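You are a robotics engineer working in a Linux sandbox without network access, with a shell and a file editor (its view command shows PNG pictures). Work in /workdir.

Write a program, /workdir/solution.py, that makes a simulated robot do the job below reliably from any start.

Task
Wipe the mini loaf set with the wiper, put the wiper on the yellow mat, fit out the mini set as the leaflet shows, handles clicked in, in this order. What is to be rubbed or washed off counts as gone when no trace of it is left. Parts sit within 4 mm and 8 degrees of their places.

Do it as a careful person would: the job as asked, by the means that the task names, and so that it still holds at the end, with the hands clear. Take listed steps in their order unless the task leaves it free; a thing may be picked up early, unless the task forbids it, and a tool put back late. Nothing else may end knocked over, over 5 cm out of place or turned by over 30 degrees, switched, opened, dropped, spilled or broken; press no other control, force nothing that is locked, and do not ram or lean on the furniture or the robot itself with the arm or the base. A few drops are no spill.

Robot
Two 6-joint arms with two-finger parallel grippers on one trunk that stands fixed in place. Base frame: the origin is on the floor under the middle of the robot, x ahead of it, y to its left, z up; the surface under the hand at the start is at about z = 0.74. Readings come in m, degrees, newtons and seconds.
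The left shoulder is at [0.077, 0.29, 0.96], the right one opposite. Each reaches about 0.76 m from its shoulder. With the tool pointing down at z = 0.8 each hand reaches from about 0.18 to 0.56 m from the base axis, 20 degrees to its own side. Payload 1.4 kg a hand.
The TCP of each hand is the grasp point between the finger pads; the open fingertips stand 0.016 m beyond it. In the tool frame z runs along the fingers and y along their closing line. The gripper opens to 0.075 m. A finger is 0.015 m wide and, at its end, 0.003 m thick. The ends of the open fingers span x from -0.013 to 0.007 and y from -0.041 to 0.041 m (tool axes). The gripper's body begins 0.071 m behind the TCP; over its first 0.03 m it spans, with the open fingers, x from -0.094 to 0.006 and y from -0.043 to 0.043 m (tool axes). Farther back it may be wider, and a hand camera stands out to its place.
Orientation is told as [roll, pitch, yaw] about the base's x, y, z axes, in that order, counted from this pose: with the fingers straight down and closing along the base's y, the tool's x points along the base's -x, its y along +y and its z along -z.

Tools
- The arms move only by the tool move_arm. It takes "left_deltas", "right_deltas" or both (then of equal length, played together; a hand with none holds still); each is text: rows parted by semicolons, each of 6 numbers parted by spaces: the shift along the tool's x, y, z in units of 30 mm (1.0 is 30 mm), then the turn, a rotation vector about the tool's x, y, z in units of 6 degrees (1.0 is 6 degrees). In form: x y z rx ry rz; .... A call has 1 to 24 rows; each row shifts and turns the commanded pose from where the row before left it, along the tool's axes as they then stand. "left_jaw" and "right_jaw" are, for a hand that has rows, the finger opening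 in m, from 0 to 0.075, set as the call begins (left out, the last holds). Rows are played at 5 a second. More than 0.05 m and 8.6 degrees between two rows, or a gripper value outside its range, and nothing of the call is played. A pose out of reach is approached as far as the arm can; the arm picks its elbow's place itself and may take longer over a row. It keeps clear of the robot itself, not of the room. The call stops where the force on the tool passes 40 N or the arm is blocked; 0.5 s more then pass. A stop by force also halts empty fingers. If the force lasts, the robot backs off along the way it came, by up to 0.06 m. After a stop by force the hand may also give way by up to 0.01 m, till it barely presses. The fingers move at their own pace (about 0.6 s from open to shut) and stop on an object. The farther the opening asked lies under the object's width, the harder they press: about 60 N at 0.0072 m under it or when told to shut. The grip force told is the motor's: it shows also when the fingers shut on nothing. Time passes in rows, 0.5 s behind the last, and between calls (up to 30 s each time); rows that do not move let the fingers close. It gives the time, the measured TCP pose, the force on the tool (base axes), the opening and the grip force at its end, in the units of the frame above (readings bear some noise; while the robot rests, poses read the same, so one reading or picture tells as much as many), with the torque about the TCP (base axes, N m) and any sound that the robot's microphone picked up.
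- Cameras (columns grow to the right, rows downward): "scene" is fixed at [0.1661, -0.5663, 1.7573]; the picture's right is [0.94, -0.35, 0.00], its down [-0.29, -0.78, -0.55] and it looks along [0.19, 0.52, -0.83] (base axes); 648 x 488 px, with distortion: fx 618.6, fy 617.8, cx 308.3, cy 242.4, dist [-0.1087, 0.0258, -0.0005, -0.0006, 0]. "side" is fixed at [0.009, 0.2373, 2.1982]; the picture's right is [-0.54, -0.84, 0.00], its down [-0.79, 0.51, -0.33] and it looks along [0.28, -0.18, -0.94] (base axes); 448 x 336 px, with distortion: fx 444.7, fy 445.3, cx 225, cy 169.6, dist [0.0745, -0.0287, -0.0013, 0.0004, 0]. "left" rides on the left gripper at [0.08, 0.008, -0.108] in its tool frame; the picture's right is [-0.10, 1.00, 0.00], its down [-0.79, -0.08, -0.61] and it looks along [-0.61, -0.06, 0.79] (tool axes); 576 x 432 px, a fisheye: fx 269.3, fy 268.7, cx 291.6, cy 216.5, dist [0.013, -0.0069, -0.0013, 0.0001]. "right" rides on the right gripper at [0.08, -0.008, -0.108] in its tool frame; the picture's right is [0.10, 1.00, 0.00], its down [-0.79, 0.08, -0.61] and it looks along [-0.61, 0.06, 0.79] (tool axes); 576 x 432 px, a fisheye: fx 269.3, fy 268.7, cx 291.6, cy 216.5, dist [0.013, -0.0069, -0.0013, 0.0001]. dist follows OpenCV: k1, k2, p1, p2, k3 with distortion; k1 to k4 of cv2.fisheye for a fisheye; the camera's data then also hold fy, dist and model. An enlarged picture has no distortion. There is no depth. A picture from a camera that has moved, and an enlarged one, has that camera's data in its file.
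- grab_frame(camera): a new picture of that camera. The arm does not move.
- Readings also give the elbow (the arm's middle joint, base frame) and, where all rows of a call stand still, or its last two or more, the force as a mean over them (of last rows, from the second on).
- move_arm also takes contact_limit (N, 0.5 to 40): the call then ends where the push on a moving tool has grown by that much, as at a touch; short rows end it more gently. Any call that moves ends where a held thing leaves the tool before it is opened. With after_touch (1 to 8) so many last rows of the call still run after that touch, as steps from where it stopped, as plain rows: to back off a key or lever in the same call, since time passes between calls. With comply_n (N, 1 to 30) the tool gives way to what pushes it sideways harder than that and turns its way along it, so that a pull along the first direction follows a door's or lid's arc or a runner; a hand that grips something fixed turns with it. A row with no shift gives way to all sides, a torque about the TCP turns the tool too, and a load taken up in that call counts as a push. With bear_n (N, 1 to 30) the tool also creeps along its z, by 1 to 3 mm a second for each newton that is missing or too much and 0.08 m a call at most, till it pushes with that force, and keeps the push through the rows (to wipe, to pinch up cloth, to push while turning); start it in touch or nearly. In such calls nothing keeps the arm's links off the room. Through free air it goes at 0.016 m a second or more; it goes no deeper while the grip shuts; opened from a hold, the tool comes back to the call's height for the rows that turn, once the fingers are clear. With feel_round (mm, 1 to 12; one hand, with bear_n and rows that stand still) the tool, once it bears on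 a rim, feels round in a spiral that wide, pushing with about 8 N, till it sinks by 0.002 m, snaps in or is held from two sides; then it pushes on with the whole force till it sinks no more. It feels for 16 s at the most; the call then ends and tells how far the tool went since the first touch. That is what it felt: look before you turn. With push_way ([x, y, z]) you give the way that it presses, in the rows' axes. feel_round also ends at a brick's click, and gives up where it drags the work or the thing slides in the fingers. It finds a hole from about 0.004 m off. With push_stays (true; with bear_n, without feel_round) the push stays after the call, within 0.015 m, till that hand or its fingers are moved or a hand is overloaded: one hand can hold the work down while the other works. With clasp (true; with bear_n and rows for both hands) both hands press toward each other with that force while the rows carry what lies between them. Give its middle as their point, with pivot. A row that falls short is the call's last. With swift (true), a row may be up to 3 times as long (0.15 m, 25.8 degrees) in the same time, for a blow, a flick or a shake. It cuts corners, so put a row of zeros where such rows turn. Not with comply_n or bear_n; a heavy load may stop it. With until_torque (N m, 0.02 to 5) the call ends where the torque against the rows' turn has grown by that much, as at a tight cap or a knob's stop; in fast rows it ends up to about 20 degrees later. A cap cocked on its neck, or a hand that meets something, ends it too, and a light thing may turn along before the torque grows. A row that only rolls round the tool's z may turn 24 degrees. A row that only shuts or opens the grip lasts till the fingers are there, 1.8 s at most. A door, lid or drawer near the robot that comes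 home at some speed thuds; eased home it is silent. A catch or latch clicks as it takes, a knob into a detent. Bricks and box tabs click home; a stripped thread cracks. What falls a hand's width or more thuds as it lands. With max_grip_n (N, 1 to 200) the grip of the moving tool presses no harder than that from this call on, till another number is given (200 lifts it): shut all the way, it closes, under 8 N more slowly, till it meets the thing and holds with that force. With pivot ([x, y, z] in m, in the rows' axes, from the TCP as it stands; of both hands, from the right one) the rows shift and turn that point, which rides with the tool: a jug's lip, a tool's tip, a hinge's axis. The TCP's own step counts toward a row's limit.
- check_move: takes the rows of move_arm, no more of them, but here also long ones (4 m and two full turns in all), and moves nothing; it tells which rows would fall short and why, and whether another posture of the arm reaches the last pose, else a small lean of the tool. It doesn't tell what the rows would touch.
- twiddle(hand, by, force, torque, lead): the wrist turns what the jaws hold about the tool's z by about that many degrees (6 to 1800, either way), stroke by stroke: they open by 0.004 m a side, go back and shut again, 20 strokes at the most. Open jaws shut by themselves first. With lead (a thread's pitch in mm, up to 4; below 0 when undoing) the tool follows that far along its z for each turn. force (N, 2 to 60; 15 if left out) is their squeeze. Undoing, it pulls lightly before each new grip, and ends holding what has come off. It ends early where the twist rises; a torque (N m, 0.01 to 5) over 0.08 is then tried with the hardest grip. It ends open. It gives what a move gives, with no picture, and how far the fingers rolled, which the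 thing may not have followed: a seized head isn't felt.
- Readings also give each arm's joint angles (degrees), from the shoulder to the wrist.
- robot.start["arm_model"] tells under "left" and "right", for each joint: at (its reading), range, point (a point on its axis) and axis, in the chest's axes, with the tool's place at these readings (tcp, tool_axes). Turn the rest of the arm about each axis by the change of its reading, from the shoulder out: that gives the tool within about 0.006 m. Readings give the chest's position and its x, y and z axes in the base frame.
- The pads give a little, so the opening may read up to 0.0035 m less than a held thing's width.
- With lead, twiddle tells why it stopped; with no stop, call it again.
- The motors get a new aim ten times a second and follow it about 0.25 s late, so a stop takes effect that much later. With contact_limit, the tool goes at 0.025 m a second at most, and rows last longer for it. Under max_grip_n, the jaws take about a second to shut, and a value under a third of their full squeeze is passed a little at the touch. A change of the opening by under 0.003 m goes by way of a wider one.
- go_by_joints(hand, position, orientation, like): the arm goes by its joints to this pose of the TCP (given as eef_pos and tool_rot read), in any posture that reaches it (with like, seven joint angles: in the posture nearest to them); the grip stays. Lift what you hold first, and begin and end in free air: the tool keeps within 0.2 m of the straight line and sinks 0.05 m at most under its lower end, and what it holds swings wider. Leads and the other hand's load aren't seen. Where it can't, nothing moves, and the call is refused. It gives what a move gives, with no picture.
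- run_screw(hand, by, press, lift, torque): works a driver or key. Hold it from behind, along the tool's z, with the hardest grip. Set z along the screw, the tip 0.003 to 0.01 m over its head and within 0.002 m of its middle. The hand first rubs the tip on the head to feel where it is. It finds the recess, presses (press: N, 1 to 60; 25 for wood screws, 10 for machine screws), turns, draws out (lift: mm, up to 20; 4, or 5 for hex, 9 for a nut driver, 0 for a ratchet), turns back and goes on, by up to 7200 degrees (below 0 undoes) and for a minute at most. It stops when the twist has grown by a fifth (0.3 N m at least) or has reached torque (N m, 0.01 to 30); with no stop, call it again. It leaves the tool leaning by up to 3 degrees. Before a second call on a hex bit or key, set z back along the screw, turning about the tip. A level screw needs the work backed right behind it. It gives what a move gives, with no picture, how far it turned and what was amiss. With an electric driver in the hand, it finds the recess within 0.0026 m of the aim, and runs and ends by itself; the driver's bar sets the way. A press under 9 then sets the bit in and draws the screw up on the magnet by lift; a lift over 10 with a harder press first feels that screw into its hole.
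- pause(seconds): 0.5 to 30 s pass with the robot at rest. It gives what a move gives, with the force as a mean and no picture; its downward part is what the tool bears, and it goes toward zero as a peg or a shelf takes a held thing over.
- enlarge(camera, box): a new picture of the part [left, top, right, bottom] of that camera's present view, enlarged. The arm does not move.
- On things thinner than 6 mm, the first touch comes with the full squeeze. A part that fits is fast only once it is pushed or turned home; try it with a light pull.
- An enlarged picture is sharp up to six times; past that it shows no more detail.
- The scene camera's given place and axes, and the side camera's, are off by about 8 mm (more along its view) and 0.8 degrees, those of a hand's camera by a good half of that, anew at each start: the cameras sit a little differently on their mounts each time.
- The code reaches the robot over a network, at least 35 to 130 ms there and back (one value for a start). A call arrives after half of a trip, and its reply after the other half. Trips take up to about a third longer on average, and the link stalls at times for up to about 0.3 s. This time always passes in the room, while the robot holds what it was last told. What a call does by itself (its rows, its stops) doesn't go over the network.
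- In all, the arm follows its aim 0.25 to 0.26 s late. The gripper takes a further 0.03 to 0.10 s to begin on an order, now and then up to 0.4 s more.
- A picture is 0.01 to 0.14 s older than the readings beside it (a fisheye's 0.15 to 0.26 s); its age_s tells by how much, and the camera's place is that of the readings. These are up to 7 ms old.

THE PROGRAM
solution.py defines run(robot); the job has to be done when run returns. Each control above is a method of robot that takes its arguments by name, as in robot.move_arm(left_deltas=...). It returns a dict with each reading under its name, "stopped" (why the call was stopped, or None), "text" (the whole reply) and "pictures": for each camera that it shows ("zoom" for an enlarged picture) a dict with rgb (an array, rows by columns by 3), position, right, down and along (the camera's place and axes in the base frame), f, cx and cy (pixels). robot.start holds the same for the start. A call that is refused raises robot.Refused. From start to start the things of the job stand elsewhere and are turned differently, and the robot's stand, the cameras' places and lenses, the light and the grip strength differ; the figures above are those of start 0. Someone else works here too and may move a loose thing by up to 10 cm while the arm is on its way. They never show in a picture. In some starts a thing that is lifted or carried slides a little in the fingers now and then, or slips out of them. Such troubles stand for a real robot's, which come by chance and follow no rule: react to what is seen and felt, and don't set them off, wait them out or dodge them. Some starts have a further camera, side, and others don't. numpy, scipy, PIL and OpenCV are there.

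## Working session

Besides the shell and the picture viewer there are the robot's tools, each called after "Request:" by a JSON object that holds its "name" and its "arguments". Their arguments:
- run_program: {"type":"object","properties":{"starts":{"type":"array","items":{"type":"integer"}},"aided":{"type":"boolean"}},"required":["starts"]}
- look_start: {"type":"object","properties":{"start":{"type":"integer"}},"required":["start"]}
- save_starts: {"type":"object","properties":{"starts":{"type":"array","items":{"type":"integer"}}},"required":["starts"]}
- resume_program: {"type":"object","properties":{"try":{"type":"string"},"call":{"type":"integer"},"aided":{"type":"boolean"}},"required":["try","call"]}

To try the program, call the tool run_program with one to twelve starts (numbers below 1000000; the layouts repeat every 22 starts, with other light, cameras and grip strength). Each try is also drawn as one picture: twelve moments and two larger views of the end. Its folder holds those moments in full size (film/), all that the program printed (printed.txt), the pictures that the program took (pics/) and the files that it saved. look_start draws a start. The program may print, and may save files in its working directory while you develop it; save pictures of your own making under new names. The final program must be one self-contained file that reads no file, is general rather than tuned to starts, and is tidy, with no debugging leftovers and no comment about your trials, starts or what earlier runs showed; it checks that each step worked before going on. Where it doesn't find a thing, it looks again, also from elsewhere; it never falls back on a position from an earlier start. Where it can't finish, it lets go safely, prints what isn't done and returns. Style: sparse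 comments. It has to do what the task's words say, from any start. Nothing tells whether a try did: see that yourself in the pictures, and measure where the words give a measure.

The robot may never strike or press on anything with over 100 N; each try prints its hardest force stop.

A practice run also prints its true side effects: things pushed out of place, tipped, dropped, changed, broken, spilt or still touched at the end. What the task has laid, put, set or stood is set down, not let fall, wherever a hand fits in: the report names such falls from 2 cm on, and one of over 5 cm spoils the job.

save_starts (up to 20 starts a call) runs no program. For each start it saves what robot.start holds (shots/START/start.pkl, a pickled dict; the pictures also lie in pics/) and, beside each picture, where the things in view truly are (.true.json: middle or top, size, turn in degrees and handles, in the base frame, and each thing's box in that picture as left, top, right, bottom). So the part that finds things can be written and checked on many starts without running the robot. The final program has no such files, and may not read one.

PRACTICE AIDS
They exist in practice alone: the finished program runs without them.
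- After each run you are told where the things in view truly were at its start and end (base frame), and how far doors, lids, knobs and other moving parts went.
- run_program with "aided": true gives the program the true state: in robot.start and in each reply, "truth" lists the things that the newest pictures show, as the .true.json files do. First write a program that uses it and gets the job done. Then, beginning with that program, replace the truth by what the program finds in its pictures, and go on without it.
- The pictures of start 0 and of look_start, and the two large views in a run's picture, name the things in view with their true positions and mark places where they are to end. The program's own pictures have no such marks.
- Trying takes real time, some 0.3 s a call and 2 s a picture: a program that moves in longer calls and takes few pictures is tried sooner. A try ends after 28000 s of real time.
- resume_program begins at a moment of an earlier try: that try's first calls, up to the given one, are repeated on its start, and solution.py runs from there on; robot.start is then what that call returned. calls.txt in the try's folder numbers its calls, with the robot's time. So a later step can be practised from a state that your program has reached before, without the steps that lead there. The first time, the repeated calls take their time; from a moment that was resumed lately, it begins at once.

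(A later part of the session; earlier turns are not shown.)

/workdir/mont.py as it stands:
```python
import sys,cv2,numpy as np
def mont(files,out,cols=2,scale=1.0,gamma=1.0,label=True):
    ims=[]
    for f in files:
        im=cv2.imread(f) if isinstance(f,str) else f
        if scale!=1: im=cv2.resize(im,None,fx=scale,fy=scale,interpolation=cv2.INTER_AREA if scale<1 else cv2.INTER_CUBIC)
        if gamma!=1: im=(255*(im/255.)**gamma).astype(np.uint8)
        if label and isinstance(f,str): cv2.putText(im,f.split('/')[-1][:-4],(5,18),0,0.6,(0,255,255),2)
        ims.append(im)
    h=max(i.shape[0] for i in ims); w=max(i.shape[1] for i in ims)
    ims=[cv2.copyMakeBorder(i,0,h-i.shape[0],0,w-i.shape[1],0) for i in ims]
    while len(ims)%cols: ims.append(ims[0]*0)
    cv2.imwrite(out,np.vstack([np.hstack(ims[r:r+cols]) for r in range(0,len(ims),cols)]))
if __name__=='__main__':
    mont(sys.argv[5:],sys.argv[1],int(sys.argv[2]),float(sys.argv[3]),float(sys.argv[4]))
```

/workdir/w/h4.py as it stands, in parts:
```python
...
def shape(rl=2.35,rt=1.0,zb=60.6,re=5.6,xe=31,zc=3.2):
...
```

```bash
cd /workdir; cat src/z_dev.py w/r1.py fake.py dev.py w/s3.py
```

```text
# ---------------------------------------------------------------- development only
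import pickle, time, os, sys
np.set_printoptions(precision=2, suppress=True, linewidth=170)
DEV = dict(calls=0, n=0, clock=0.0)
LOG = open('log.txt', 'a') if not os.environ.get('OFFLINE') else sys.stdout


def mmdeg(T):
    v = untwist(T)
    return np.r_[v[:3] * 1000, np.degrees(v[3:])]


def note(*a, view=None, items=()):
    if view is not None:
        DEV['n'] += 1
        im = (255 * (view.rgb[:, :, ::-1] / 255.) ** 0.7).astype(np.uint8)
        k = 2 if view.fisheye else 1
        im = cv2.resize(im, None, fx=k, fy=k, interpolation=cv2.INTER_CUBIC)
        for shape, T, cover in items:
            uv, n, J, seen = view.samples(shape, T, cover)
            for p in ((uv[seen] + 0.5) * k - 0.5):
                cv2.circle(im, (int(p[0] * 8), int(p[1] * 8)), 8, (0, 0, 255), -1, cv2.LINE_AA, 3)
        cv2.imwrite('v%03d_%d.jpg' % (DEV['calls'], DEV['n']), im)
        a = a + ('[v%03d_%d]' % (DEV['calls'], DEV['n']),)
    print('%d %.0fs' % (DEV['calls'], DEV['clock']), *a, file=LOG, flush=True)


class Counted:
    def __init__(self, robot):
        self.inner, self.start, self.Refused = robot, robot.start, robot.Refused
        self.truth = robot.start.get('truth')

    def __getattr__(self, name):
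        if name.startswith('__'):

        def call(**kw):
            DEV['calls'] += 1
            r = getattr(self.inner, name)(**kw)
            DEV['clock'] = r.get('clock', DEV['clock'])
            self.truth = r.get('truth') or self.truth
            extra = [l for l in r['text'].split('\n') if l and not l.startswith(('clock', 'left_', 'right_', 'chest', 'left joints', 'right joints'))]
            if extra and name not in ('grab_frame', 'enlarge'):
                note('TEXT', extra)
            return r
        return call


def freeze(obj):
    """Plain data for the program's objects, so that a later version of the classes can take them up."""
    import io
    class P(pickle.Pickler):
        def persistent_id(self, o):
            if isinstance(o, Counted):
                return 'robot'
            if isinstance(o, Kind) and o.name != 'mat':
                return 'class ' + [k for k, v in globals().items() if v is o][0]
            if isinstance(o, type) and globals().get(o.__name__) is o and o.__module__ == Shape.__module__:
                return 'class ' + o.__name__
    f = io.BytesIO()
    P(f, 2).dump(obj)
    return f.getvalue()


def checkpoint(obj, tag=''):
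    if os.environ.get('OFFLINE'):
        return
    for a in obj.arms + obj.fixed:
        a.lens.grad = a.lens.maps = a.lens.rgb = None
        a.lens.c = {k: v for k, v in a.lens.c.items() if k != 'rgb'}
    open('ck%d.pkl' % DEV['calls'], 'wb').write(freeze((obj, dict(DEV))))
    note('CHECKPOINT', tag)


def restore(robot, path):
    class U(pickle.Unpickler):
        def persistent_load(self, pid):
            return robot if pid == 'robot' else globals()[pid[6:]]
    obj, dev = U(open('/workdir/runs/' + path, 'rb')).load()
    DEV.update(dev)
    for thing in obj.things:
        thing.shape = thing.kind.shape
    return obj


def snap(cell, tag, points=None, eye=None):
    v = cell.picture(eye or cell.fixed[0], points)
    note('snap', tag, view=v)
    return v


def cube(p, r):
    return np.array(p) + r * np.array([[a, b, c] for a in (-1, 1) for b in (-1, 1) for c in (-1, 1)])


MOVES = []


def log_move(arm, path, way, free):
    c = joint_angles(inv(arm.shoulder) @ arm.command)[0]
    MOVES.append((DEV['calls'], arm.side, len(path), free, arm.meant, path[-1], way, arm.bias, c, arm.q, np.r_[arm.force, arm.torque]))


def note_fit(cell, view, thing, shape, prior, fit, cover, good):
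    if fit.count:
        sd = np.sqrt(np.diag(fit.cov))
        note('see' if good else 'NOSEE', view.eye.name, 'w' if view.fisheye else 'z', thing.name, 's %.2f t %.2f n %d off %.1f' % (fit.score, fit.tab, fit.count, fit.off),
             mmdeg(inv(prior) @ fit.T).round(1), view=view, items=[(shape, fit.T, cover)])


def note_route(route, routes, goal):
    if route.arm is None:
        return note('ROUTE none')
    G = route.grip
    note('ROUTE', route.thing.name, route.arm.name, [round(float(r.cost), 1) for r in routes], 'direct' if route.place is goal else 'stand', 'from', route.thing.pose[:3, 3] * 1000, round(yaw_of(route.thing.pose)),
         'tip', apply(G, [0, 0, 0.016]) * 1000, 'dir', G[:3, 2], 'slant', round(tilt_of(route.start)), round(tilt_of(route.end)), 'to', route.pose[:3, 3] * 1000, round(yaw_of(route.pose)))


def note_truth(cell):
    names = {'loaf set': 'mini loaf set', 'false floor': 'pierced false floor', 'lid': 'mini sliding lid', 'divider': 'tin divider', 'handle': 'carrying handle', 'mat': 'yellow mat'}
    for thing in cell.known():
        ts = [t for t in (cell.robot.truth or []) if t['name'] == names.get(thing.name)]
        if ts:
            t = min(ts, key=lambda t: norm(np.array(t.get('centre', t.get('top')))[:2] - thing.pose[:2, 3]))
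            note('truth', thing.name, (thing.pose[:2, 3] - np.array(t.get('centre', t.get('top')))[:2]) * 1000, round(wrap(yaw_of(thing.pose) - t['yaw'] - 90, 360 if thing.name == 'lid' else 180), 1))


def staged(robot, stages, resume=None):
    import traceback
    robot = Counted(robot)
    job = restore(robot, resume) if resume else Job(robot)
    for stage in stages:
        try:
            t = time.time()
            (getattr(job, stage) if isinstance(stage, str) else lambda: stage(job))()
            checkpoint(job, stage)
        except Exception as e:
            traceback.print_exc(file=LOG)
            note('FAILED', stage, repr(e))
            checkpoint(job, 'failed')
            if any(a.held for a in job.arms) or stage == 'survey':
                break
    pickle.dump(MOVES, open('moves.pkl', 'wb'))
    print('END', stage)


def which(robot):
    for i in range(22):
        s = pickle.load(open('/workdir/shots/%d/start.pkl' % i, 'rb'))
        if np.allclose(s['pictures']['scene']['position'], robot.start['pictures']['scene']['position'], atol=1e-4):
            return i


def run(robot):
    staged(robot, ['survey', 'fit_floors', 'fit_dividers', 'fit_lids', 'fit_handles', lambda job: (job.park(*job.arms), snap(job, 'end', job.set.points()))])
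from dev import *
class Fake:
    class Refused(Exception): pass
    def __init__(s,i):
        s.start=pickle.load(open(f'/workdir/shots/{i}/start.pkl','rb'))
        s.T={n:frame(s.start[n+'_eef_pos'],Rotation.from_euler('xyz',s.start[n+'_tool_rot'],degrees=True).as_matrix()@DOWN) for n in ('left','right')}
        s.w={'left':0.075,'right':0.075}; s.clock=0; s.thick=lambda n:0.002
    def reply(s,**k):
        r=dict(text='clock snap',stopped=None,clock=s.clock,pictures={})
        for n in s.T:
            r[n+'_eef_pos']=s.T[n][:3,3]; r[n+'_tool_rot']=Rotation.from_matrix(s.T[n][:3,:3]@DOWN).as_euler('xyz',degrees=True)
            r[n+'_gripper_width']=s.w[n]; r[n+'_wrist_force']=r[n+'_torque']=[0,0,0]
        r.update(k); return r
    def move_arm(s,**k):
        for n in s.T:
            if n+'_deltas' in k:
                rows=np.array([r.split() for r in k[n+'_deltas'].split(';')],float); assert len(rows)<=24
                for r in rows:
                    assert norm(r[:3])*0.03<=0.05 and norm(r[3:])*6<=8.6,r
                    s.T[n]=s.T[n]@twist(r*np.repeat([0.03,np.radians(6)],3))
                s.clock+=0.2*len(rows)+0.6
                if n+'_jaw' in k: s.w[n]=k[n+'_jaw'] or s.thick(n)
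        return s.reply()
    def go_by_joints(s,**k): return s.reply()
    def pause(s,seconds): s.clock+=seconds; return s.reply()
    def grab_frame(s,camera): return s.reply(pictures={camera:s.start['pictures'][camera]})
    def enlarge(s,camera,box):
        v=View(s.start['pictures'][camera]); c=v.c
        mid=np.array([box[0]+box[2],box[1]+box[3]])/2; h=(box[2]-box[0])/2; k=288/h
        z=dict(c); z.pop('dist',None); z.pop('model',None); z['f']=z['fy']=c['f']*k; z['cx']=288+(c['cx']-mid[0])*k; z['cy']=288+(c['cy']-mid[1])*k
        u,w=np.meshgrid(np.arange(576)+.5,np.arange(576)+.5)
        z['rgb']=v.colours(np.dstack([(u-z['cx'])/z['f'],(w-z['cy'])/z['f'],np.ones_like(u)]))[0]
        return s.reply(pictures={'zoom':z})
def ideal(i):
    """A job whose things stand at the truth and whose looks always succeed."""
    r=Fake(i); job=Job(Counted(r))
    P=lambda t:np.array(t.get('centre',t.get('top')))
    def T(t): return flat(*P(t)[:2],t['yaw']+90)
    job.put(job.set,T(named(i,'loaf set')[0]),ON_TABLE); sy=job.set.pose[1,3]
    job.put(job.rack,flat(0.56,sy-0.234),ON_TABLE)
    for th,t in zip(job.floors,named(i,'floor')): job.put(th,T(t),ON_TABLE)
    for th,t in zip(job.lids,named(i,'lid')): job.put(th,T(t),ON_TABLE)
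    for thing, place in zip(job.dividers + job.handles, np.r_[SLOTS, HOLES]): job.put(thing,place,ON_TABLE,job.rack)
    job.mat=Thing(Kind('mat',block_shape(105,95,0,4))); job.put(job.mat,flat(0.385,sy-0.278),ON_TABLE)
    corners = np.concatenate([apply(thing.pose, thing.shape.corners()).reshape(-1, 3) for thing in (job.mat, job.rack,*job.floors,*job.lids)])
    job.bounds = ConvexHull(corners[:, :2]).equations
    job.look=lambda *a:True; job.see=lambda *a:True; job.see_fingers=lambda *a:True
    job.press=lambda route,z,x=0,y=0: (route.arm.line(route.at(x,y,max(z,0))),max(z,0))[1]
    job.cloth_cells=lambda *a:np.array([[0.385,sy-0.278,0.75]])
    def thick(n):
        a=job.left if n=='left' else job.right
        near=[t for t in job.known() if t.kind.thickness and t.kind is not CLOTH]
        t=min(near,key=lambda t:norm(apply(t.pose@t.kind.grips[0],[0,0,0])-a.pose[:3,3]))
        return t.kind.thickness if norm(apply(t.pose@t.kind.grips[0],[0,0,0])-a.pose[:3,3])<0.05 else 0.003
    r.thick=thick
    return job
import os; os.environ['OFFLINE']='1'
import json,glob,cv2,numpy as np,pickle,sys,os,time
for _f in sorted(glob.glob('/workdir/src/[a-z]_*.py')): exec(compile(open(_f).read(),_f,'exec'))
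from mont import mont
np.set_printoptions(precision=2,suppress=True,linewidth=170)
def load(path):
    path=path.replace('.png','')
    c=json.load(open(path+'.json'))
    for k in ('position','right','down','along','dist'):
        if k in c: c[k]=np.array(c[k],float)
    c['rgb']=cv2.imread(path+'.png')[:,:,::-1].copy()
    return c
def pic(run,n,start='*'):
    return load(glob.glob(f'/workdir/runs/{run:03d}_start{start}/pics/{n:03d}_*.png')[0])
def truth(i):
    th={}
    for f in glob.glob(f'/workdir/shots/{i%22}/pics/*.true.json'):
        for x in json.load(open(f))['things']:
            th[(x['name'],tuple(x.get('centre',x.get('top'))))]=x
    return [th[k] for k in sorted(th)]
def named(i,name): return [t for t in truth(i) if name in t['name']]
def overlay(view,items,scale=2,gamma=0.7,crop=None):
    im=cv2.resize(view.rgb[:,:,::-1],None,fx=scale,fy=scale,interpolation=cv2.INTER_CUBIC)
    im=(255*(im/255.)**gamma).astype(np.uint8)
    for it in items:
        shape,T,col=it[:3]
        uv,n,J,seen=view.samples(shape,T,it[3] if len(it)>3 else NO_FACES)
        for p in ((uv[seen]+0.5)*scale-0.5): cv2.circle(im,(int(p[0]*8),int(p[1]*8)),8,col,-1,cv2.LINE_AA,3)
    if crop: im=im[crop[1]*scale:crop[3]*scale,crop[0]*scale:crop[2]*scale].copy()
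    return im
def rect(v,origin,ax,ay,w,h,res=0.0002,grid=0.01,gamma=0.75):
    u=np.arange(-w/2,w/2,res); vv=np.arange(-h/2,h/2,res)
    P=np.array(origin)+u[None,:,None]*np.array(ax)-vv[:,None,None]*np.array(ay)
    uv=v.project(apply(inv(v.pose),P)).astype(np.float32)
    im=cv2.remap(v.rgb[:,:,::-1],uv[...,0],uv[...,1],cv2.INTER_CUBIC)
    im=(255*(im/255.)**gamma).astype(np.uint8)
    for k in range(-30,31):
        x=int(round((k*grid+w/2)/res)); y=int(round((-k*grid+h/2)/res))
        cv2.putText(im,str(round(k*grid*1000)),(x-5,12),0,0.4,(0,255,255)); cv2.putText(im,str(round(k*grid*1000)),(2,y+4),0,0.4,(0,255,255))
        for j in range(-30,31):
            cv2.circle(im,(x,int(round((-j*grid+h/2)/res))),1,(0,0,255),-1)
    return im
def mmdeg(T):
    v=untwist(T); return np.r_[v[:3]*1000,np.degrees(v[3:])]
def shot(run,start,call):
    d=f'/workdir/runs/{run:03d}_start{start}'
    calls=[l.split() for l in open(d+'/calls.txt')]
    k=sum(1 for c in calls[:call] if c[3] in('grab_frame','enlarge'))
    f=[x for x in sorted(glob.glob(d+'/pics/*.png'),key=lambda x:int(os.path.basename(x).split('_')[0])) if not os.path.basename(x).startswith('000')]
    return View(load(f[k-1]))
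from fake import *
os.chdir('/workdir/tmp')
job=ideal(int(sys.argv[1]))
for st in sys.argv[2:]:
    t=time.time()
    getattr(job,st)()
    print('=====',st,time.time()-t)
```

View /workdir/start0/pics/000_scene.png

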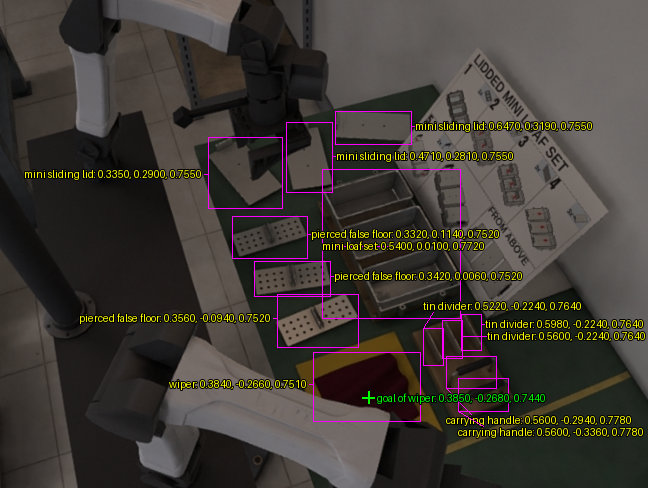

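```bash
cd /workdir; ls runs | tr '\n' ' '; ls runs/020_start15 | head -30; ls runs/020_start15/film; cat runs/020_start15/printed.txt | tail; nproc; free -g; df -h /workdir | tail -1
```

```text
003_start3 004_start12 005_start3 006_start3 007_start3 008_start0 008_start3 008_start7 009_start10 009_start3 009_start7 010_start3 011_start3 012_start3 013_start3 014_start3 015_start3 016_start11 016_start3 016_start4 017_start11 017_start20 017_start3 017_start4 017_start6 017_start7 018_start11 018_start2 018_start3 018_start4 018_start6 018_start7 019_start2 020_start0 020_start1 020_start10 020_start12 020_start13 020_start15 020_start16 020_start19 020_start20 020_start5 020_start8 020_start9 calls.txt
ck101.pkl
ck111.pkl
ck137.pkl
ck163.pkl
ck187.pkl
ck201.pkl
ck212.pkl
ck231.pkl
ck269.pkl
ck28.pkl
ck289.pkl
ck330.pkl
ck350.pkl
ck367.pkl
ck377.pkl
ck39.pkl
ck406.pkl
ck424.pkl
ck427.pkl
ck61.pkl
ck88.pkl
film
film.png
log.txt
moves.pkl
pics
printed.txt
solution.py
v006_1.jpg
00_0s.png
01_28s.png
02_69s.png
03_95s.png
04_118s.png
05_149s.png
06_208s.png
07_262s.png
08_325s.png
09_402s.png
10_555s.png
11_650s.png
END <function run.<locals>.<lambda> at 0x7f4f8d7b9c60>
2
               total        used        free      shared  buff/cache   available
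Mem:               3           0           3           0           0           3
Swap:              0           0           0
/dev/vda        252G  3.2G   78G   4% /
```

```bash
cd /workdir; HIDE='travel|see |fingers' ./lg 20 8 'ROUTE lid' | tail -75 | cut -c1-200
```

```text
202 324s ROUTE lid left [0.2, inf, inf] direct from [318.69 309.23 739.86] 82 tip [-82.3   0.   15.5] dir [ 0.   -0.28 -0.96] slant 0 0 to [ 0. 98. 50.] 0
210 342s grip at [ 0.35 -0.05  0.88 -0.07 -0.03  0.17] [0.4 0.  1.1]
211 343s shut lid 0.0023 [ 1.42 -0.02  1.93 -0.06  0.16  0.2 ]
213 345s CHECKPOINT picked
218 352s nose [-74.73  -0.06  10.12   0.     2.21  -0.17] [ 1.5 -1.5  0.4]
219 354s nose [-71.01  -0.77  -0.73  -0.18   1.44  -0.05] [-0.2  0.6  1.3]
222 355s nose [-70.86  -0.81   0.45  -0.27   1.06  -0.04] [-0.2  0.1  1.4]
223 358s nose [-36.29  -0.85  -0.56  -0.05   0.38   0.03] [-1.9 -0.3  1.7]
224 362s nose [85.92  0.92 -0.79  0.36  1.05 -0.23] [ 0.  -1.1  1.7]
224 362s nose [85.92  0.92 -0.79  0.36  1.05 -0.23] [ 0.  -1.1  1.7]
230 367s sits lid True [-0.47  0.1   0.29  0.11 -0.04 -0.04]
230 367s ROUTE lid left [6.6, inf] stand from [431.98 333.72 739.93] -88 tip [-82.3   0.   15.5] dir [ 0.    0.28 -0.96] slant 0 0 to [420. 295. 740.] -180
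236 378s grip at [-0.82  0.04 -0.56 -0.13  0.12  0.15] [0.1 0.5 0.6]
237 379s shut lid 0.0021 [-0.19  0.21 -0.13 -0.12  0.01  0.19]
239 382s CHECKPOINT picked
248 394s ROUTE lid left [0.4] direct from [420. 295. 740.] -180 tip [-82.3   0.   15.5] dir [ 0.   -0.28 -0.96] slant 0 0 to [ 0.  0. 50.] 0
255 406s grip at [ 0.35  1.58  0.14 -0.4  -0.13  0.17] [ 0.7 -0.1  0.2]
256 407s shut lid 0.0022 [ 0.42  0.8   0.42 -0.12 -0.13  0.12]
258 409s CHECKPOINT picked
264 421s nose [-73.19   1.14   7.89   0.08   2.22   0.34] [ 1.6 -0.7  0.8]
265 423s nose [-71.96  -0.72  -2.08  -0.1    1.83  -0.16] [-1.8  0.5  1.3]
268 424s nose [-71.56  -0.47   0.37  -0.1    1.19  -0.2 ] [-0.8  0.2  1.3]
269 428s nose [-37.63  -0.35   0.21   0.     0.25  -0.13] [-1.6  0.2  1.5]
270 432s nose [84.51 -0.22 -0.73  0.42  1.35 -0.02] [-5.2  2.6 -0.3]
270 432s nose [84.51 -0.22 -0.73  0.42  1.35 -0.02] [-5.2  2.6 -0.3]
276 436s sits lid True [-0.69  1.19  0.53 -0.09 -0.14  0.04]
276 436s ROUTE none
276 436s DRAG left 1.3363694915628352 [10.    0.   13.09] 38.0 [661.63 378.33] [601.63 348.33] 11.102481041182019 11.102481041182019
282 454s drag press [-6.5 -0.9  4.3] [10.9   1.74 -1.58]
283 456s dragged [5.5 0.7 1.2] [19.67  2.51 -0.16]
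286 459s NOSEE left w loaf set s 0.65 t 0.65 n 21 off 1.3 [ 0.5  1.2 -0.4 -0.1 -0.  -0. ] [v286_124]
287 459s ROUTE lid left [0.3] direct from [617.84 353.32 739.91] 11 tip [-82.3   0.   15.5] dir [ 0.   -0.42 -0.91] slant 0 0 to [  0. -98.  50.] 0
294 472s grip at [ 0.37  1.64 -0.74 -0.22  0.25  0.04] [-4.7 -1.2 -0.4]
295 473s shut lid 0.0023 [-0.11  2.44 -1.73 -0.28  0.25  0.15]
297 476s CHECKPOINT picked
303 486s nose [-74.3    1.14   9.06   0.16   2.17   0.17] [-2.8  3.   0.3]
304 487s nose [-67.81  -3.73   4.3   -0.69   0.88   0.22] [ 0.5 -0.3  1.8]
308 491s nose [-66.29  -2.72   8.26   0.27  -1.    -0.24] [-0.2 -0.9  2.3]
314 500s nose [-72.82  -0.79  10.76  -0.2    2.09  -0.08] [ 2.1 -1.1 -0.7]
315 501s nose [-67.38  -3.     5.22  -0.76   0.72   0.13] [ 1.  -1.1  2. ]
319 505s nose [-65.88  -3.24   8.8   -0.3   -0.76  -0.29] [ 0.4 -0.8  1.1]
325 513s nose [-70.51   1.44  10.24   0.01   2.14   0.24] [ 0.9 -1.   1.1]
326 514s nose [-64.61  -2.85   5.21  -0.93   0.58   0.22] [-0.5  0.6  2. ]
330 518s nose [-62.12  -2.84   9.22  -0.13  -0.78  -0.08] [-0.1 -0.7  1.2]
336 527s nose [-74.22  -0.18  10.77   0.1    1.99   0.1 ] [-0.4  0.   0.2]
337 528s nose [-68.9   -4.38   5.23  -0.75   0.71   0.01] [-2.9  2.1  2.7]
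341 532s nose [-66.89  -4.84   8.82  -0.15  -0.62  -0.48] [ 0.4 -1.8  1.1]
347 540s nose [-71.96  -1.    10.54   0.08   2.28   0.1 ] [ 0.1 -1.   0. ]
348 542s nose [-68.19  -2.74   5.01  -0.77   0.9    0.01] [-0.4 -1.   3.4]
352 546s nose [-67.34  -1.77   8.77  -0.06  -0.55  -0.24] [-0.5 -0.1  1.4]
Traceback (most recent call last):
<run_path>.Stuck: a lid does not go on
353 549s FAILED fit_lids Stuck('a lid does not go on')
353 549s CHECKPOINT failed
```

```bash
cd /workdir; for s in 0 1 5 8 9 10 12 13 15 16 19 20; do echo "== $s"; HIDE='travel|see |fingers' ./lg 20 $s 'ROUTE handle' | grep -E 'ROUTE|press|TEXT|sits|FAILED' | cut -c1-190; done
```

```text
== 0
282 430s ROUTE handle right [3.1, 1.0] direct from [ 558.79 -337.11  743.97] 0 tip [ 8.59  5.74 52.41] dir [ 0.62  0.45 -0.65] slant 0 0 to [  0.  151.9  24.7] 0
292 445s ROUTE handle right [2.9, 1.0] direct from [ 557.75 -338.86  743.88] 0 tip [ 8.59  5.74 52.41] dir [ 0.62  0.45 -0.65] slant 0 0 to [  0.  151.9  24.7] 0
302 457s ROUTE handle right [3.6, 1.0] direct from [ 557.18 -339.72  744.56] 0 tip [ 8.59  5.74 52.41] dir [ 0.62  0.45 -0.65] slant 0 0 to [  0.  151.9  24.7] 0
312 468s ROUTE handle right [3.7, 1.0] direct from [ 557.1  -339.89  744.63] 0 tip [ 8.59  5.74 52.41] dir [ 0.62  0.45 -0.65] slant 0 0 to [  0.  151.9  24.7] 0
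322 481s ROUTE handle right [3.6, 1.0] direct from [ 557.17 -339.87  744.48] 0 tip [ 8.59  5.74 52.41] dir [ 0.62  0.45 -0.65] slant 0 0 to [  0.  151.9  24.7] 0
332 492s ROUTE handle right [3.7, 1.0] direct from [ 557.17 -340.08  744.59] 0 tip [ 8.59  5.74 52.41] dir [ 0.62  0.45 -0.65] slant 0 0 to [  0.  151.9  24.7] 0
342 503s ROUTE handle right [3.6, 1.0] direct from [ 557.15 -339.96  744.53] 0 tip [ 8.59  5.74 52.41] dir [ 0.62  0.45 -0.65] slant 0 0 to [  0.  151.9  24.7] 0
352 515s ROUTE handle right [3.7, 1.0] direct from [ 557.23 -340.    744.59] 0 tip [ 8.59  5.74 52.41] dir [ 0.62  0.45 -0.65] slant 0 0 to [  0.  151.9  24.7] 0
362 526s FAILED fit_handles Stuck('a handle does not go to its place')
== 1
413 701s ROUTE handle right [7.6, 2.3] direct from [ 565.99 -282.93  743.83] 0 tip [ 8.59  8.19 54.86] dir [ 0.62  0.65 -0.45] slant 0 0 to [  0.  151.9  24.7] 0
433 733s press handle 6 [ 4.08  6.54 20.44] [-4.9 -5.8  2.8]
440 740s press handle 6 [ 4.47  5.53 21.24] [-2.3 -1.9  1.3]
447 748s press handle 6 [2.56 0.25 6.81] [-5.2 -5.4  0.7]
448 749s press handle -8 [ 3.48  0.62 -1.8 ] [-3.8 -2.9  1.3]
449 750s press handle -20 [ 4.01  2.26 -2.38] [-5.5 -5.7  5.1]
450 751s TEXT ['heard: snap']
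450 751s press handle -30 [ 4.2   5.26 -3.56] [-6.8 -8.3  7.2]
456 756s sits handle True [-1.02 -0.32 -0.82 -0.69  0.26  0.36]
456 756s ROUTE handle right [0.1] direct from [ 565.52 -240.96  743.7 ] 0 tip [ 5.85  3.42 51.2 ] dir [ 0.47  0.3  -0.83] slant 0 0 to [   0.  -151.9   24.7] 0
476 785s press handle 6 [ 5.41  3.63 20.61] [-2.1 -2.5  5.1]
483 792s press handle 6 [-0.66 -0.37  6.44] [ 0.3 -0.3  0.6]
484 793s TEXT ['heard: snap']
484 793s press handle -8 [-0.42  0.18 -1.35] [-1.3 -1.8  4. ]
490 798s sits handle True [-0.6   0.06 -0.63 -0.16 -0.24  0.47]
== 5
290 430s ROUTE handle right [2.5, 1.0] direct from [ 554.47 -336.11  743.59] 0 tip [ 8.59  5.74 52.41] dir [ 0.62  0.45 -0.65] slant 0 0 to [  0.  151.9  24.7] 0
300 446s ROUTE handle right [2.6, 1.0] direct from [ 553.74 -337.79  743.43] 0 tip [ 8.59  5.74 52.41] dir [ 0.62  0.45 -0.65] slant 0 0 to [  0.  151.9  24.7] 0
310 456s ROUTE handle right [2.6, 1.0] direct from [ 553.53 -338.32  743.63] 1 tip [ 8.59  5.74 52.41] dir [ 0.62  0.45 -0.65] slant 0 0 to [  0.  151.9  24.7] 0
320 468s ROUTE handle right [2.6, 1.0] direct from [ 553.54 -338.51  744.13] 1 tip [ 8.59  5.74 52.41] dir [ 0.62  0.45 -0.65] slant 0 0 to [  0.  151.9  24.7] 0
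330 479s ROUTE handle right [2.6, 1.0] direct from [ 553.68 -338.46  743.8 ] 1 tip [ 8.59  5.74 52.41] dir [ 0.62  0.45 -0.65] slant 0 0 to [  0.  151.9  24.7] 0
340 490s ROUTE handle right [2.6, 1.0] direct from [ 553.49 -338.54  743.88] 1 tip [ 8.59  5.74 52.41] dir [ 0.62  0.45 -0.65] slant 0 0 to [  0.  151.9  24.7] 0
350 501s ROUTE handle right [2.6, 1.0] direct from [ 553.56 -338.48  743.79] 1 tip [ 8.59  5.74 52.41] dir [ 0.62  0.45 -0.65] slant 0 0 to [  0.  151.9  24.7] 0
360 512s ROUTE handle right [2.6, 1.0] direct from [ 553.59 -338.37  743.71] 1 tip [ 8.59  5.74 52.41] dir [ 0.62  0.45 -0.65] slant 0 0 to [  0.  151.9  24.7] 0
370 522s FAILED fit_handles Stuck('a handle does not go to its place')
== 8
== 9
411 742s ROUTE handle left [2.0, 5.5] direct from [ 552.14 -186.25  743.06] 0 tip [-1.41 -7.07 53.53] dir [ 0.62 -0.56 -0.56] slant 0 0 to [  0.  151.9  24.7] 0
432 778s press handle 6 [-0.4  -0.11  5.65] [-0.7 -0.1 -0.1]
433 779s press handle -8 [ 0.48 -1.08 -1.57] [-4.2  0.3  4.1]
434 780s TEXT ['heard: snap']
434 780s press handle -20 [-0.03 -3.92 -3.16] [-5.6  2.3  7.3]
440 785s sits handle True [-0.62  0.15 -1.07  0.23  0.02 -0.5 ]
440 785s ROUTE handle right [0.1] direct from [ 551.85 -228.33  743.06] 0 tip [ 5.85  3.42 51.2 ] dir [ 0.47  0.3  -0.83] slant 0 0 to [   0.  -151.9   24.7] 0
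461 817s press handle 6 [0.04 0.93 8.39] [ 0.3  0.6 -0.5]
462 818s TEXT ['heard: snap']
462 818s press handle -8 [ 0.07  1.04 -2.61] [-1.1  0.3  2. ]
468 823s sits handle True [-1.02 -0.06 -0.76 -0.25  0.11  0.4 ]
== 10
365 581s ROUTE handle right [4.6, 2.3] direct from [ 567.22 -282.29  743.72] 0 tip [ 8.59  8.19 54.86] dir [ 0.62  0.65 -0.45] slant 0 0 to [  0.  151.9  24.7] 0
385 613s press handle 6 [ 0.43  1.57 18.54] [-1.8 -2.5  3. ]
392 621s press handle 6 [-0.3  -0.41  5.22] [ 0.1  1.2 -1.4]
393 622s press handle -8 [ 0.27  0.64 -1.5 ] [-6.8 -6.6  4.2]
394 624s press handle -20 [ 0.55  3.94 -2.17] [-5.3 -5.8  4.7]
395 624s TEXT ['heard: snap']
395 624s press handle -30 [-1.22  7.84 -2.65] [-11.7 -12.5   7.2]
397 628s TEXT ['heard: pop']
401 630s sits handle True [-0.6   0.18 -1.17 -0.04  0.17 -0.35]
401 630s ROUTE handle right [0.1] direct from [ 566.95 -240.39  743.66] 0 tip [ 5.85  3.42 51.2 ] dir [ 0.47  0.3  -0.83] slant 0 0 to [   0.  -151.9   24.7] 0
420 657s press handle 6 [-0.35  0.17  7.65] [ 0.6  0.4 -0.1]
421 658s TEXT ['heard: snap']
421 658s press handle -8 [-0.7   0.46 -2.16] [-5.3 -1.5  2.6]
427 662s sits handle True [-0.97  0.05 -0.72  0.01  0.01  0.16]
== 12
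338 597s ROUTE handle left [1.0, 3.8] direct from [ 565.6  -139.33  743.82] 0 tip [ 8.59 -5.74 52.41] dir [ 0.62 -0.45 -0.65] slant 0 0 to [  0.  151.9  24.7] 0
359 632s press handle 6 [-0.4  -0.61  5.19] [-0.6 -0.1  0.9]
360 633s TEXT ['heard: snap']
360 633s press handle -8 [ 0.29 -1.4  -2.12] [-1.7  0.8  1.4]
366 638s sits handle True [-0.86  0.16 -1.33  0.43  0.22 -0.16]
366 638s ROUTE handle right [0.1] direct from [ 565.85 -181.43  743.81] 0 tip [ 5.85  3.42 51.2 ] dir [ 0.47  0.3  -0.83] slant 0 0 to [   0.  -151.9   24.7] 0
387 671s press handle 6 [0.62 0.41 6.18] [4.4 1.8 0.8]
388 672s press handle -8 [ 1.04  0.99 -1.09] [-2.2 -0.9  6.5]
389 673s TEXT ['heard: snap']
389 673s press handle -20 [-0.03  1.29 -2.47] [-4.9 -2.5  8.7]
395 678s sits handle True [-0.51 -0.34 -0.6  -0.49 -0.09  0.5 ]
== 13
346 571s ROUTE handle right [4.0, 2.6] direct from [ 562.02 -283.55  744.02] 0 tip [ 8.59  8.19 54.86] dir [ 0.62  0.65 -0.45] slant 0 0 to [  0.  151.9  24.7] 0
366 604s press handle 6 [ 4.62  5.14 18.08] [-0.8 -1.7  1.3]
373 612s press handle 6 [-0.49  0.77  8.97] [ 1.1  1.7 -1. ]
374 613s press handle -8 [ 0.58  1.15 -1.15] [-7.3 -6.2  2.3]
375 615s press handle -20 [ 1.43  3.49 -2.05] [-8.5 -9.   5.6]
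376 616s TEXT ['heard: snap']
376 616s press handle -30 [ 0.13  6.64 -3.57] [-10.4 -11.    7.6]
382 621s sits handle True [-0.47  1.2  -0.39 -0.26  0.    0.07]
382 621s ROUTE handle right [0.1] direct from [ 561.87 -241.54  743.89] 0 tip [ 5.85  3.42 51.2 ] dir [ 0.47  0.3  -0.83] slant 0 0 to [   0.  -151.9   24.7] 0
402 649s press handle 6 [-0.71 -0.01  4.99] [ 0.4 -0.1  0.5]
403 650s TEXT ['heard: snap']
403 650s press handle -8 [ 0.27  0.19 -1.54] [-3.3 -0.5  3.3]
409 655s sits handle True [-0.95  0.05 -0.38  0.04  0.09  0.3 ]
== 15
367 568s ROUTE handle right [4.2, 1.6] direct from [ 556.13 -291.37  743.81] 0 tip [ 8.59  7.07 53.53] dir [ 0.62  0.56 -0.56] slant 0 0 to [  0.  151.9  24.7] 0
388 599s press handle 6 [ 0.51 -0.08  6.03] [ 0.8 -0.1  0.2]
389 601s press handle -8 [ 1.25  1.11 -1.55] [-1.2 -1.5  1.5]
390 602s press handle -20 [ 1.21  1.15 -2.96] [-4.4 -4.8  4.7]
391 603s TEXT ['heard: snap']
391 603s press handle -30 [ 1.35  3.01 -4.53] [-14.3 -14.3   9.1]
397 608s sits handle True [-0.4  -0.35 -0.48 -0.18 -0.38 -0.04]
397 608s ROUTE handle right [0.1] direct from [ 556.11 -249.54  743.71] 0 tip [ 5.85  3.42 51.2 ] dir [ 0.47  0.3  -0.83] slant 0 0 to [   0.  -151.9   24.7] 0
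417 636s press handle 6 [-0.16 -0.08  8.18] [0.5 0.6 0.1]
418 637s TEXT ['heard: snap']
418 637s press handle -8 [ 0.62  0.57 -2.53] [-2.5 -1.1  3.9]
424 642s sits handle True [-0.66  0.15 -0.62 -0.08  0.22  0.36]
== 16
360 600s ROUTE handle right [3.1, 1.2] direct from [ 563.59 -328.88  743.64] 0 tip [ 5.85  7.07 53.53] dir [ 0.47  0.62 -0.62] slant 0 0 to [  0.  151.9  24.7] 0
381 632s press handle 6 [-0.68 -0.62  4.21] [-1.4 -0.7  0.7]
382 634s TEXT ['heard: snap']
382 634s press handle -8 [-0.46 -0.23 -1.6 ] [-1.8 -2.4  3.3]
388 638s sits handle True [-1.41  0.04 -0.32  0.46 -0.29  0.28]
388 638s ROUTE handle right [0.1] direct from [ 563.28 -286.63  743.61] 0 tip [ 5.85 -3.42 51.2 ] dir [ 0.47 -0.3  -0.83] slant 0 0 to [   0.  -151.9   24.7] 0
409 666s press handle 6 [-0.15 -0.31  6.12] [ 0.2 -0.4 -0.2]
410 667s TEXT ['heard: snap']
410 667s press handle -8 [ 0.59 -1.36 -1.06] [0.6 0.2 1.6]
416 672s sits handle True [-0.91  0.41  0.01  0.25  0.4   0.11]
== 19
335 545s ROUTE handle right [5.6, 2.1] direct from [ 562.24 -283.26  743.81] 0 tip [-1.41  7.07 53.53] dir [ 0.62  0.56 -0.56] slant 0 0 to [  0.  151.9  24.7] 0
355 578s press handle 6 [ 0.85 -0.45  8.15] [-1.3 -1.6  0. ]
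356 579s press handle -8 [ 1.9   0.37 -1.54] [-0.2 -0.8  1.6]
357 580s press handle -20 [ 1.62  0.64 -3.04] [-7.4 -8.   5.6]
358 581s TEXT ['heard: snap']
358 581s press handle -30 [ 2.14  2.71 -3.7 ] [-7.8 -7.8  7. ]
364 586s sits handle True [ 0.09 -0.02 -0.88 -0.62 -0.01 -0.28]
364 586s ROUTE handle right [0.1] direct from [ 562.21 -241.37  743.77] 0 tip [ 5.85  3.42 51.2 ] dir [ 0.47  0.3  -0.83] slant 0 0 to [   0.  -151.9   24.7] 0
384 614s press handle 6 [-0.06  0.06  6.4 ] [ 1.   0.5 -0.1]
385 615s press handle -8 [ 0.52 -0.33 -0.93] [-0.8 -0.2  3.9]
386 616s TEXT ['heard: snap']
386 616s press handle -20 [ 2.68  1.73 -2.96] [-6.5 -4.  11.4]
392 621s sits handle True [ 0.79  0.25 -0.56 -0.42  0.    0.81]
== 20
268 399s ROUTE handle right [1.1, 0.5] direct from [ 563.83 -387.58  743.35] 0 tip [ 5.85  5.74 52.41] dir [ 0.47  0.51 -0.72] slant 0 0 to [  0.  151.9  24.7] 0
279 415s ROUTE handle right [2.2, 0.5] direct from [ 563.79 -388.72  743.08] 0 tip [ 5.85  5.74 52.41] dir [ 0.47  0.51 -0.72] slant 0 0 to [  0.  151.9  24.7] 0
289 425s ROUTE handle right [1.9, 0.5] direct from [ 563.76 -389.46  742.8 ] 0 tip [ 5.85  5.74 52.41] dir [ 0.47  0.51 -0.72] slant 0 0 to [  0.  151.9  24.7] 0
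299 436s ROUTE handle right [1.8, 0.5] direct from [ 564.08 -389.43  742.68] 0 tip [ 5.85  5.74 52.41] dir [ 0.47  0.51 -0.72] slant 0 0 to [  0.  151.9  24.7] 0
309 447s ROUTE handle right [1.7, 0.5] direct from [ 563.84 -389.66  742.87] 0 tip [ 5.85  5.74 52.41] dir [ 0.47  0.51 -0.72] slant 0 0 to [  0.  151.9  24.7] 0
319 459s ROUTE handle right [1.9, 0.5] direct from [ 564.22 -389.61  742.59] 0 tip [ 5.85  5.74 52.41] dir [ 0.47  0.51 -0.72] slant 0 0 to [  0.  151.9  24.7] 0
329 470s ROUTE handle right [1.9, 0.5] direct from [ 564.18 -389.23  742.71] 0 tip [ 5.85  5.74 52.41] dir [ 0.47  0.51 -0.72] slant 0 0 to [  0.  151.9  24.7] 0
339 482s ROUTE handle right [1.9, 0.5] direct from [ 564.57 -388.99  742.39] 0 tip [ 5.85  5.74 52.41] dir [ 0.47  0.51 -0.72] slant 0 0 to [  0.  151.9  24.7] 0
349 493s FAILED fit_handles Stuck('a handle does not go to its place')
```

```bash
cd /workdir; ls runs/*/tin*.png | tr '\n' ' '; grep -h TEXT runs/020*/log.txt | sed 's/^[0-9]* [0-9]*s //' | sed -E 's/[0-9.]+/N/g' | sort | uniq -c | sort -rn | cut -c1-330
```

```text
runs/017_start11/tin032_98.png runs/017_start11/tin036_0.png runs/017_start11/tin040_-98.png runs/017_start11/tin146_98.png runs/017_start11/tin150_0.png runs/017_start11/tin154_-98.png runs/017_start20/tin036_98.png runs/017_start20/tin041_0.png runs/017_start20/tin045_-98.png runs/017_start20/tin166_98.png runs/017_start20/tin171_0.png runs/017_start20/tin175_-98.png runs/018_start11/tin079_98.png runs/018_start11/tin083_0.png runs/018_start11/tin087_-98.png      16 TEXT ['heard: snap']
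      9 TEXT ["right hand out of reach, approached as far as the arm can: row N (row N: the arm would meet the robot's body; short by N m and N degrees)"]
      1 TEXT ['heard: pop']
```

```bash
cd /workdir; python3 mont.py tmp/m.png 3 0.8 0.8 runs/017_start11/tin*.png runs/017_start20/tin*.png runs/018_start11/tin*.png
```

```text
(no output)
```

View /workdir/tmp/m.png

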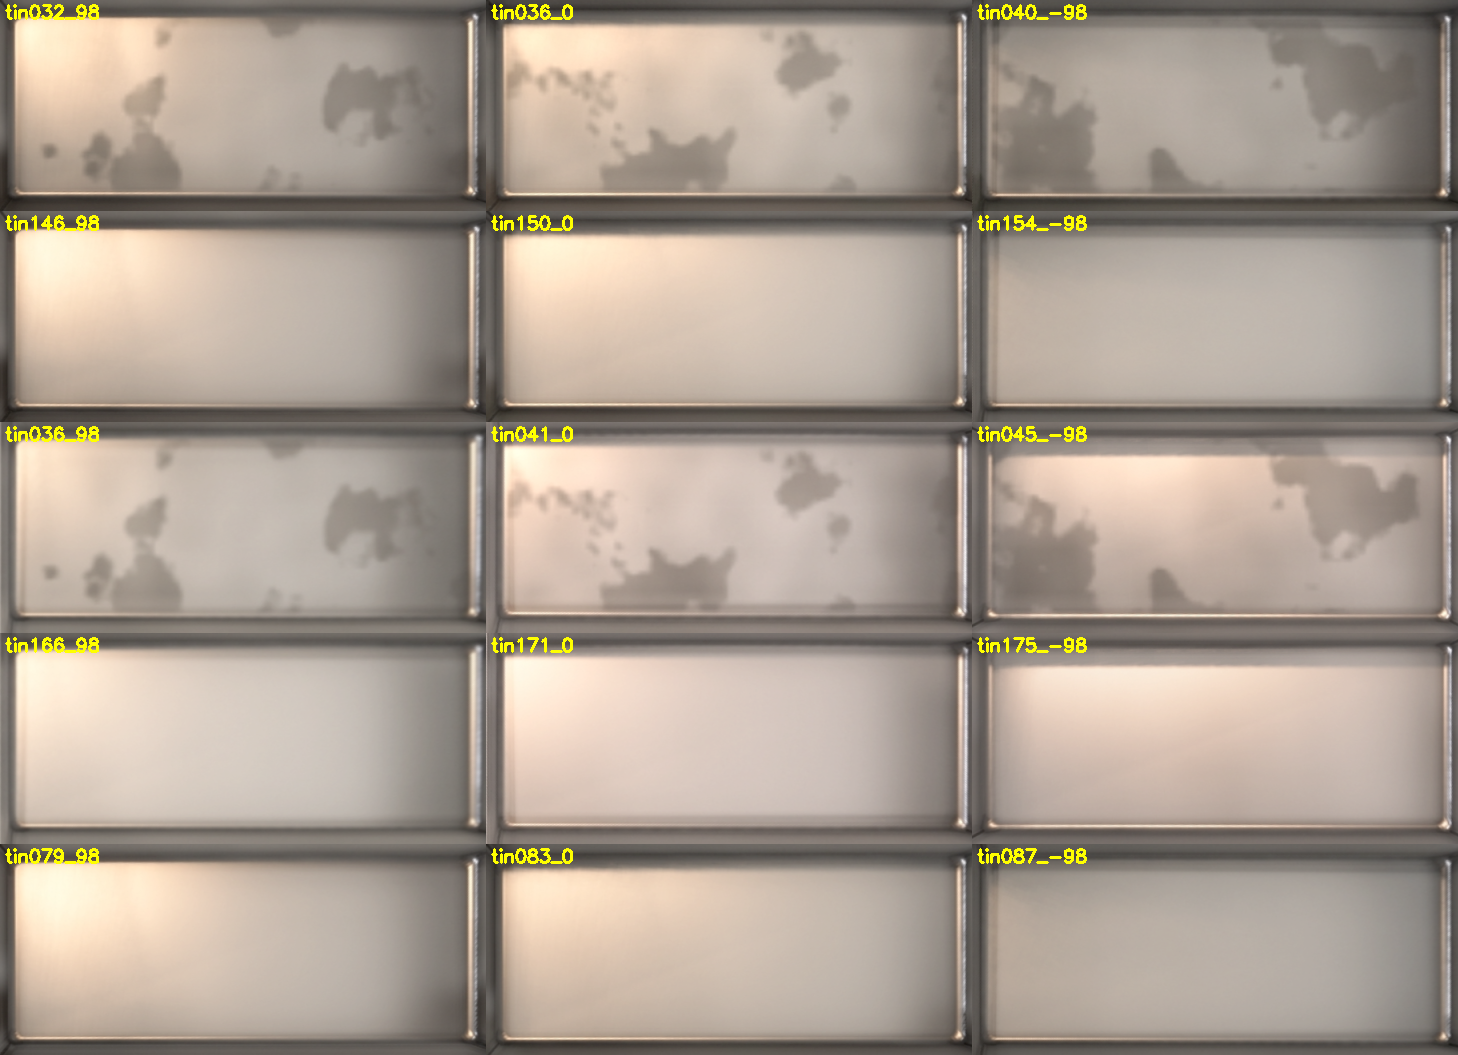

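```bash
cd /workdir; cat > w/stain.py <<'EOF'
from dev import *
def blots(rgb, cell):
    light = cv2.GaussianBlur(np.log(rgb.astype(np.float32).mean(2) + 10), (0, 0), 0.7 / cell)
    for size in ((1, 2 * round(14 / cell) + 1), (2 * round(10 / cell) + 1, 1)):
        light = light - ndimage.median_filter(light, size, mode='nearest')
    return light
out=[]
for f in sorted(glob.glob('/workdir/runs/*/tin*.png'))[-int(sys.argv[1]):]:
    im=cv2.imread(f)
    if im.shape[1]>400: im=cv2.resize(im,None,fx=0.5,fy=0.5,interpolation=cv2.INTER_AREA)
    h,w=im.shape[:2]
    c=im[h//2-50:h//2+50,w//2-136:w//2+134]
    d=blots(c,0.5)
    print(f[14:], round(float(d.min()),3), (d<-0.02).sum(), (d<-0.03).sum())
    o=np.clip(128+d*2000,0,255).astype(np.uint8); p='/workdir/tmp/b%02d.png'%len(out); cv2.imwrite(p,np.vstack([c,np.dstack([o]*3)])); out.append(p)
os.system('cd /workdir; python3 mont.py tmp/m.png 6 0.9 1 '+' '.join(out))
EOF
./py w/stain.py 30
```

```text
017_start11/tin032_98.png -0.284 1843 1468
017_start11/tin036_0.png -0.23 2247 1767
017_start11/tin040_-98.png -0.286 1928 1437
017_start11/tin146_98.png -0.015 0 0
017_start11/tin150_0.png -0.015 0 0
017_start11/tin154_-98.png -0.016 0 0
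017_start20/tin036_98.png -0.273 1720 1427
017_start20/tin041_0.png -0.223 2233 1778
017_start20/tin045_-98.png -0.19 2220 1745
017_start20/tin166_98.png -0.006 0 0
017_start20/tin171_0.png -0.007 0 0
017_start20/tin175_-98.png -0.017 0 0
018_start11/tin079_98.png -0.014 0 0
018_start11/tin083_0.png -0.019 0 0
018_start11/tin087_-98.png -0.013 0 0
```

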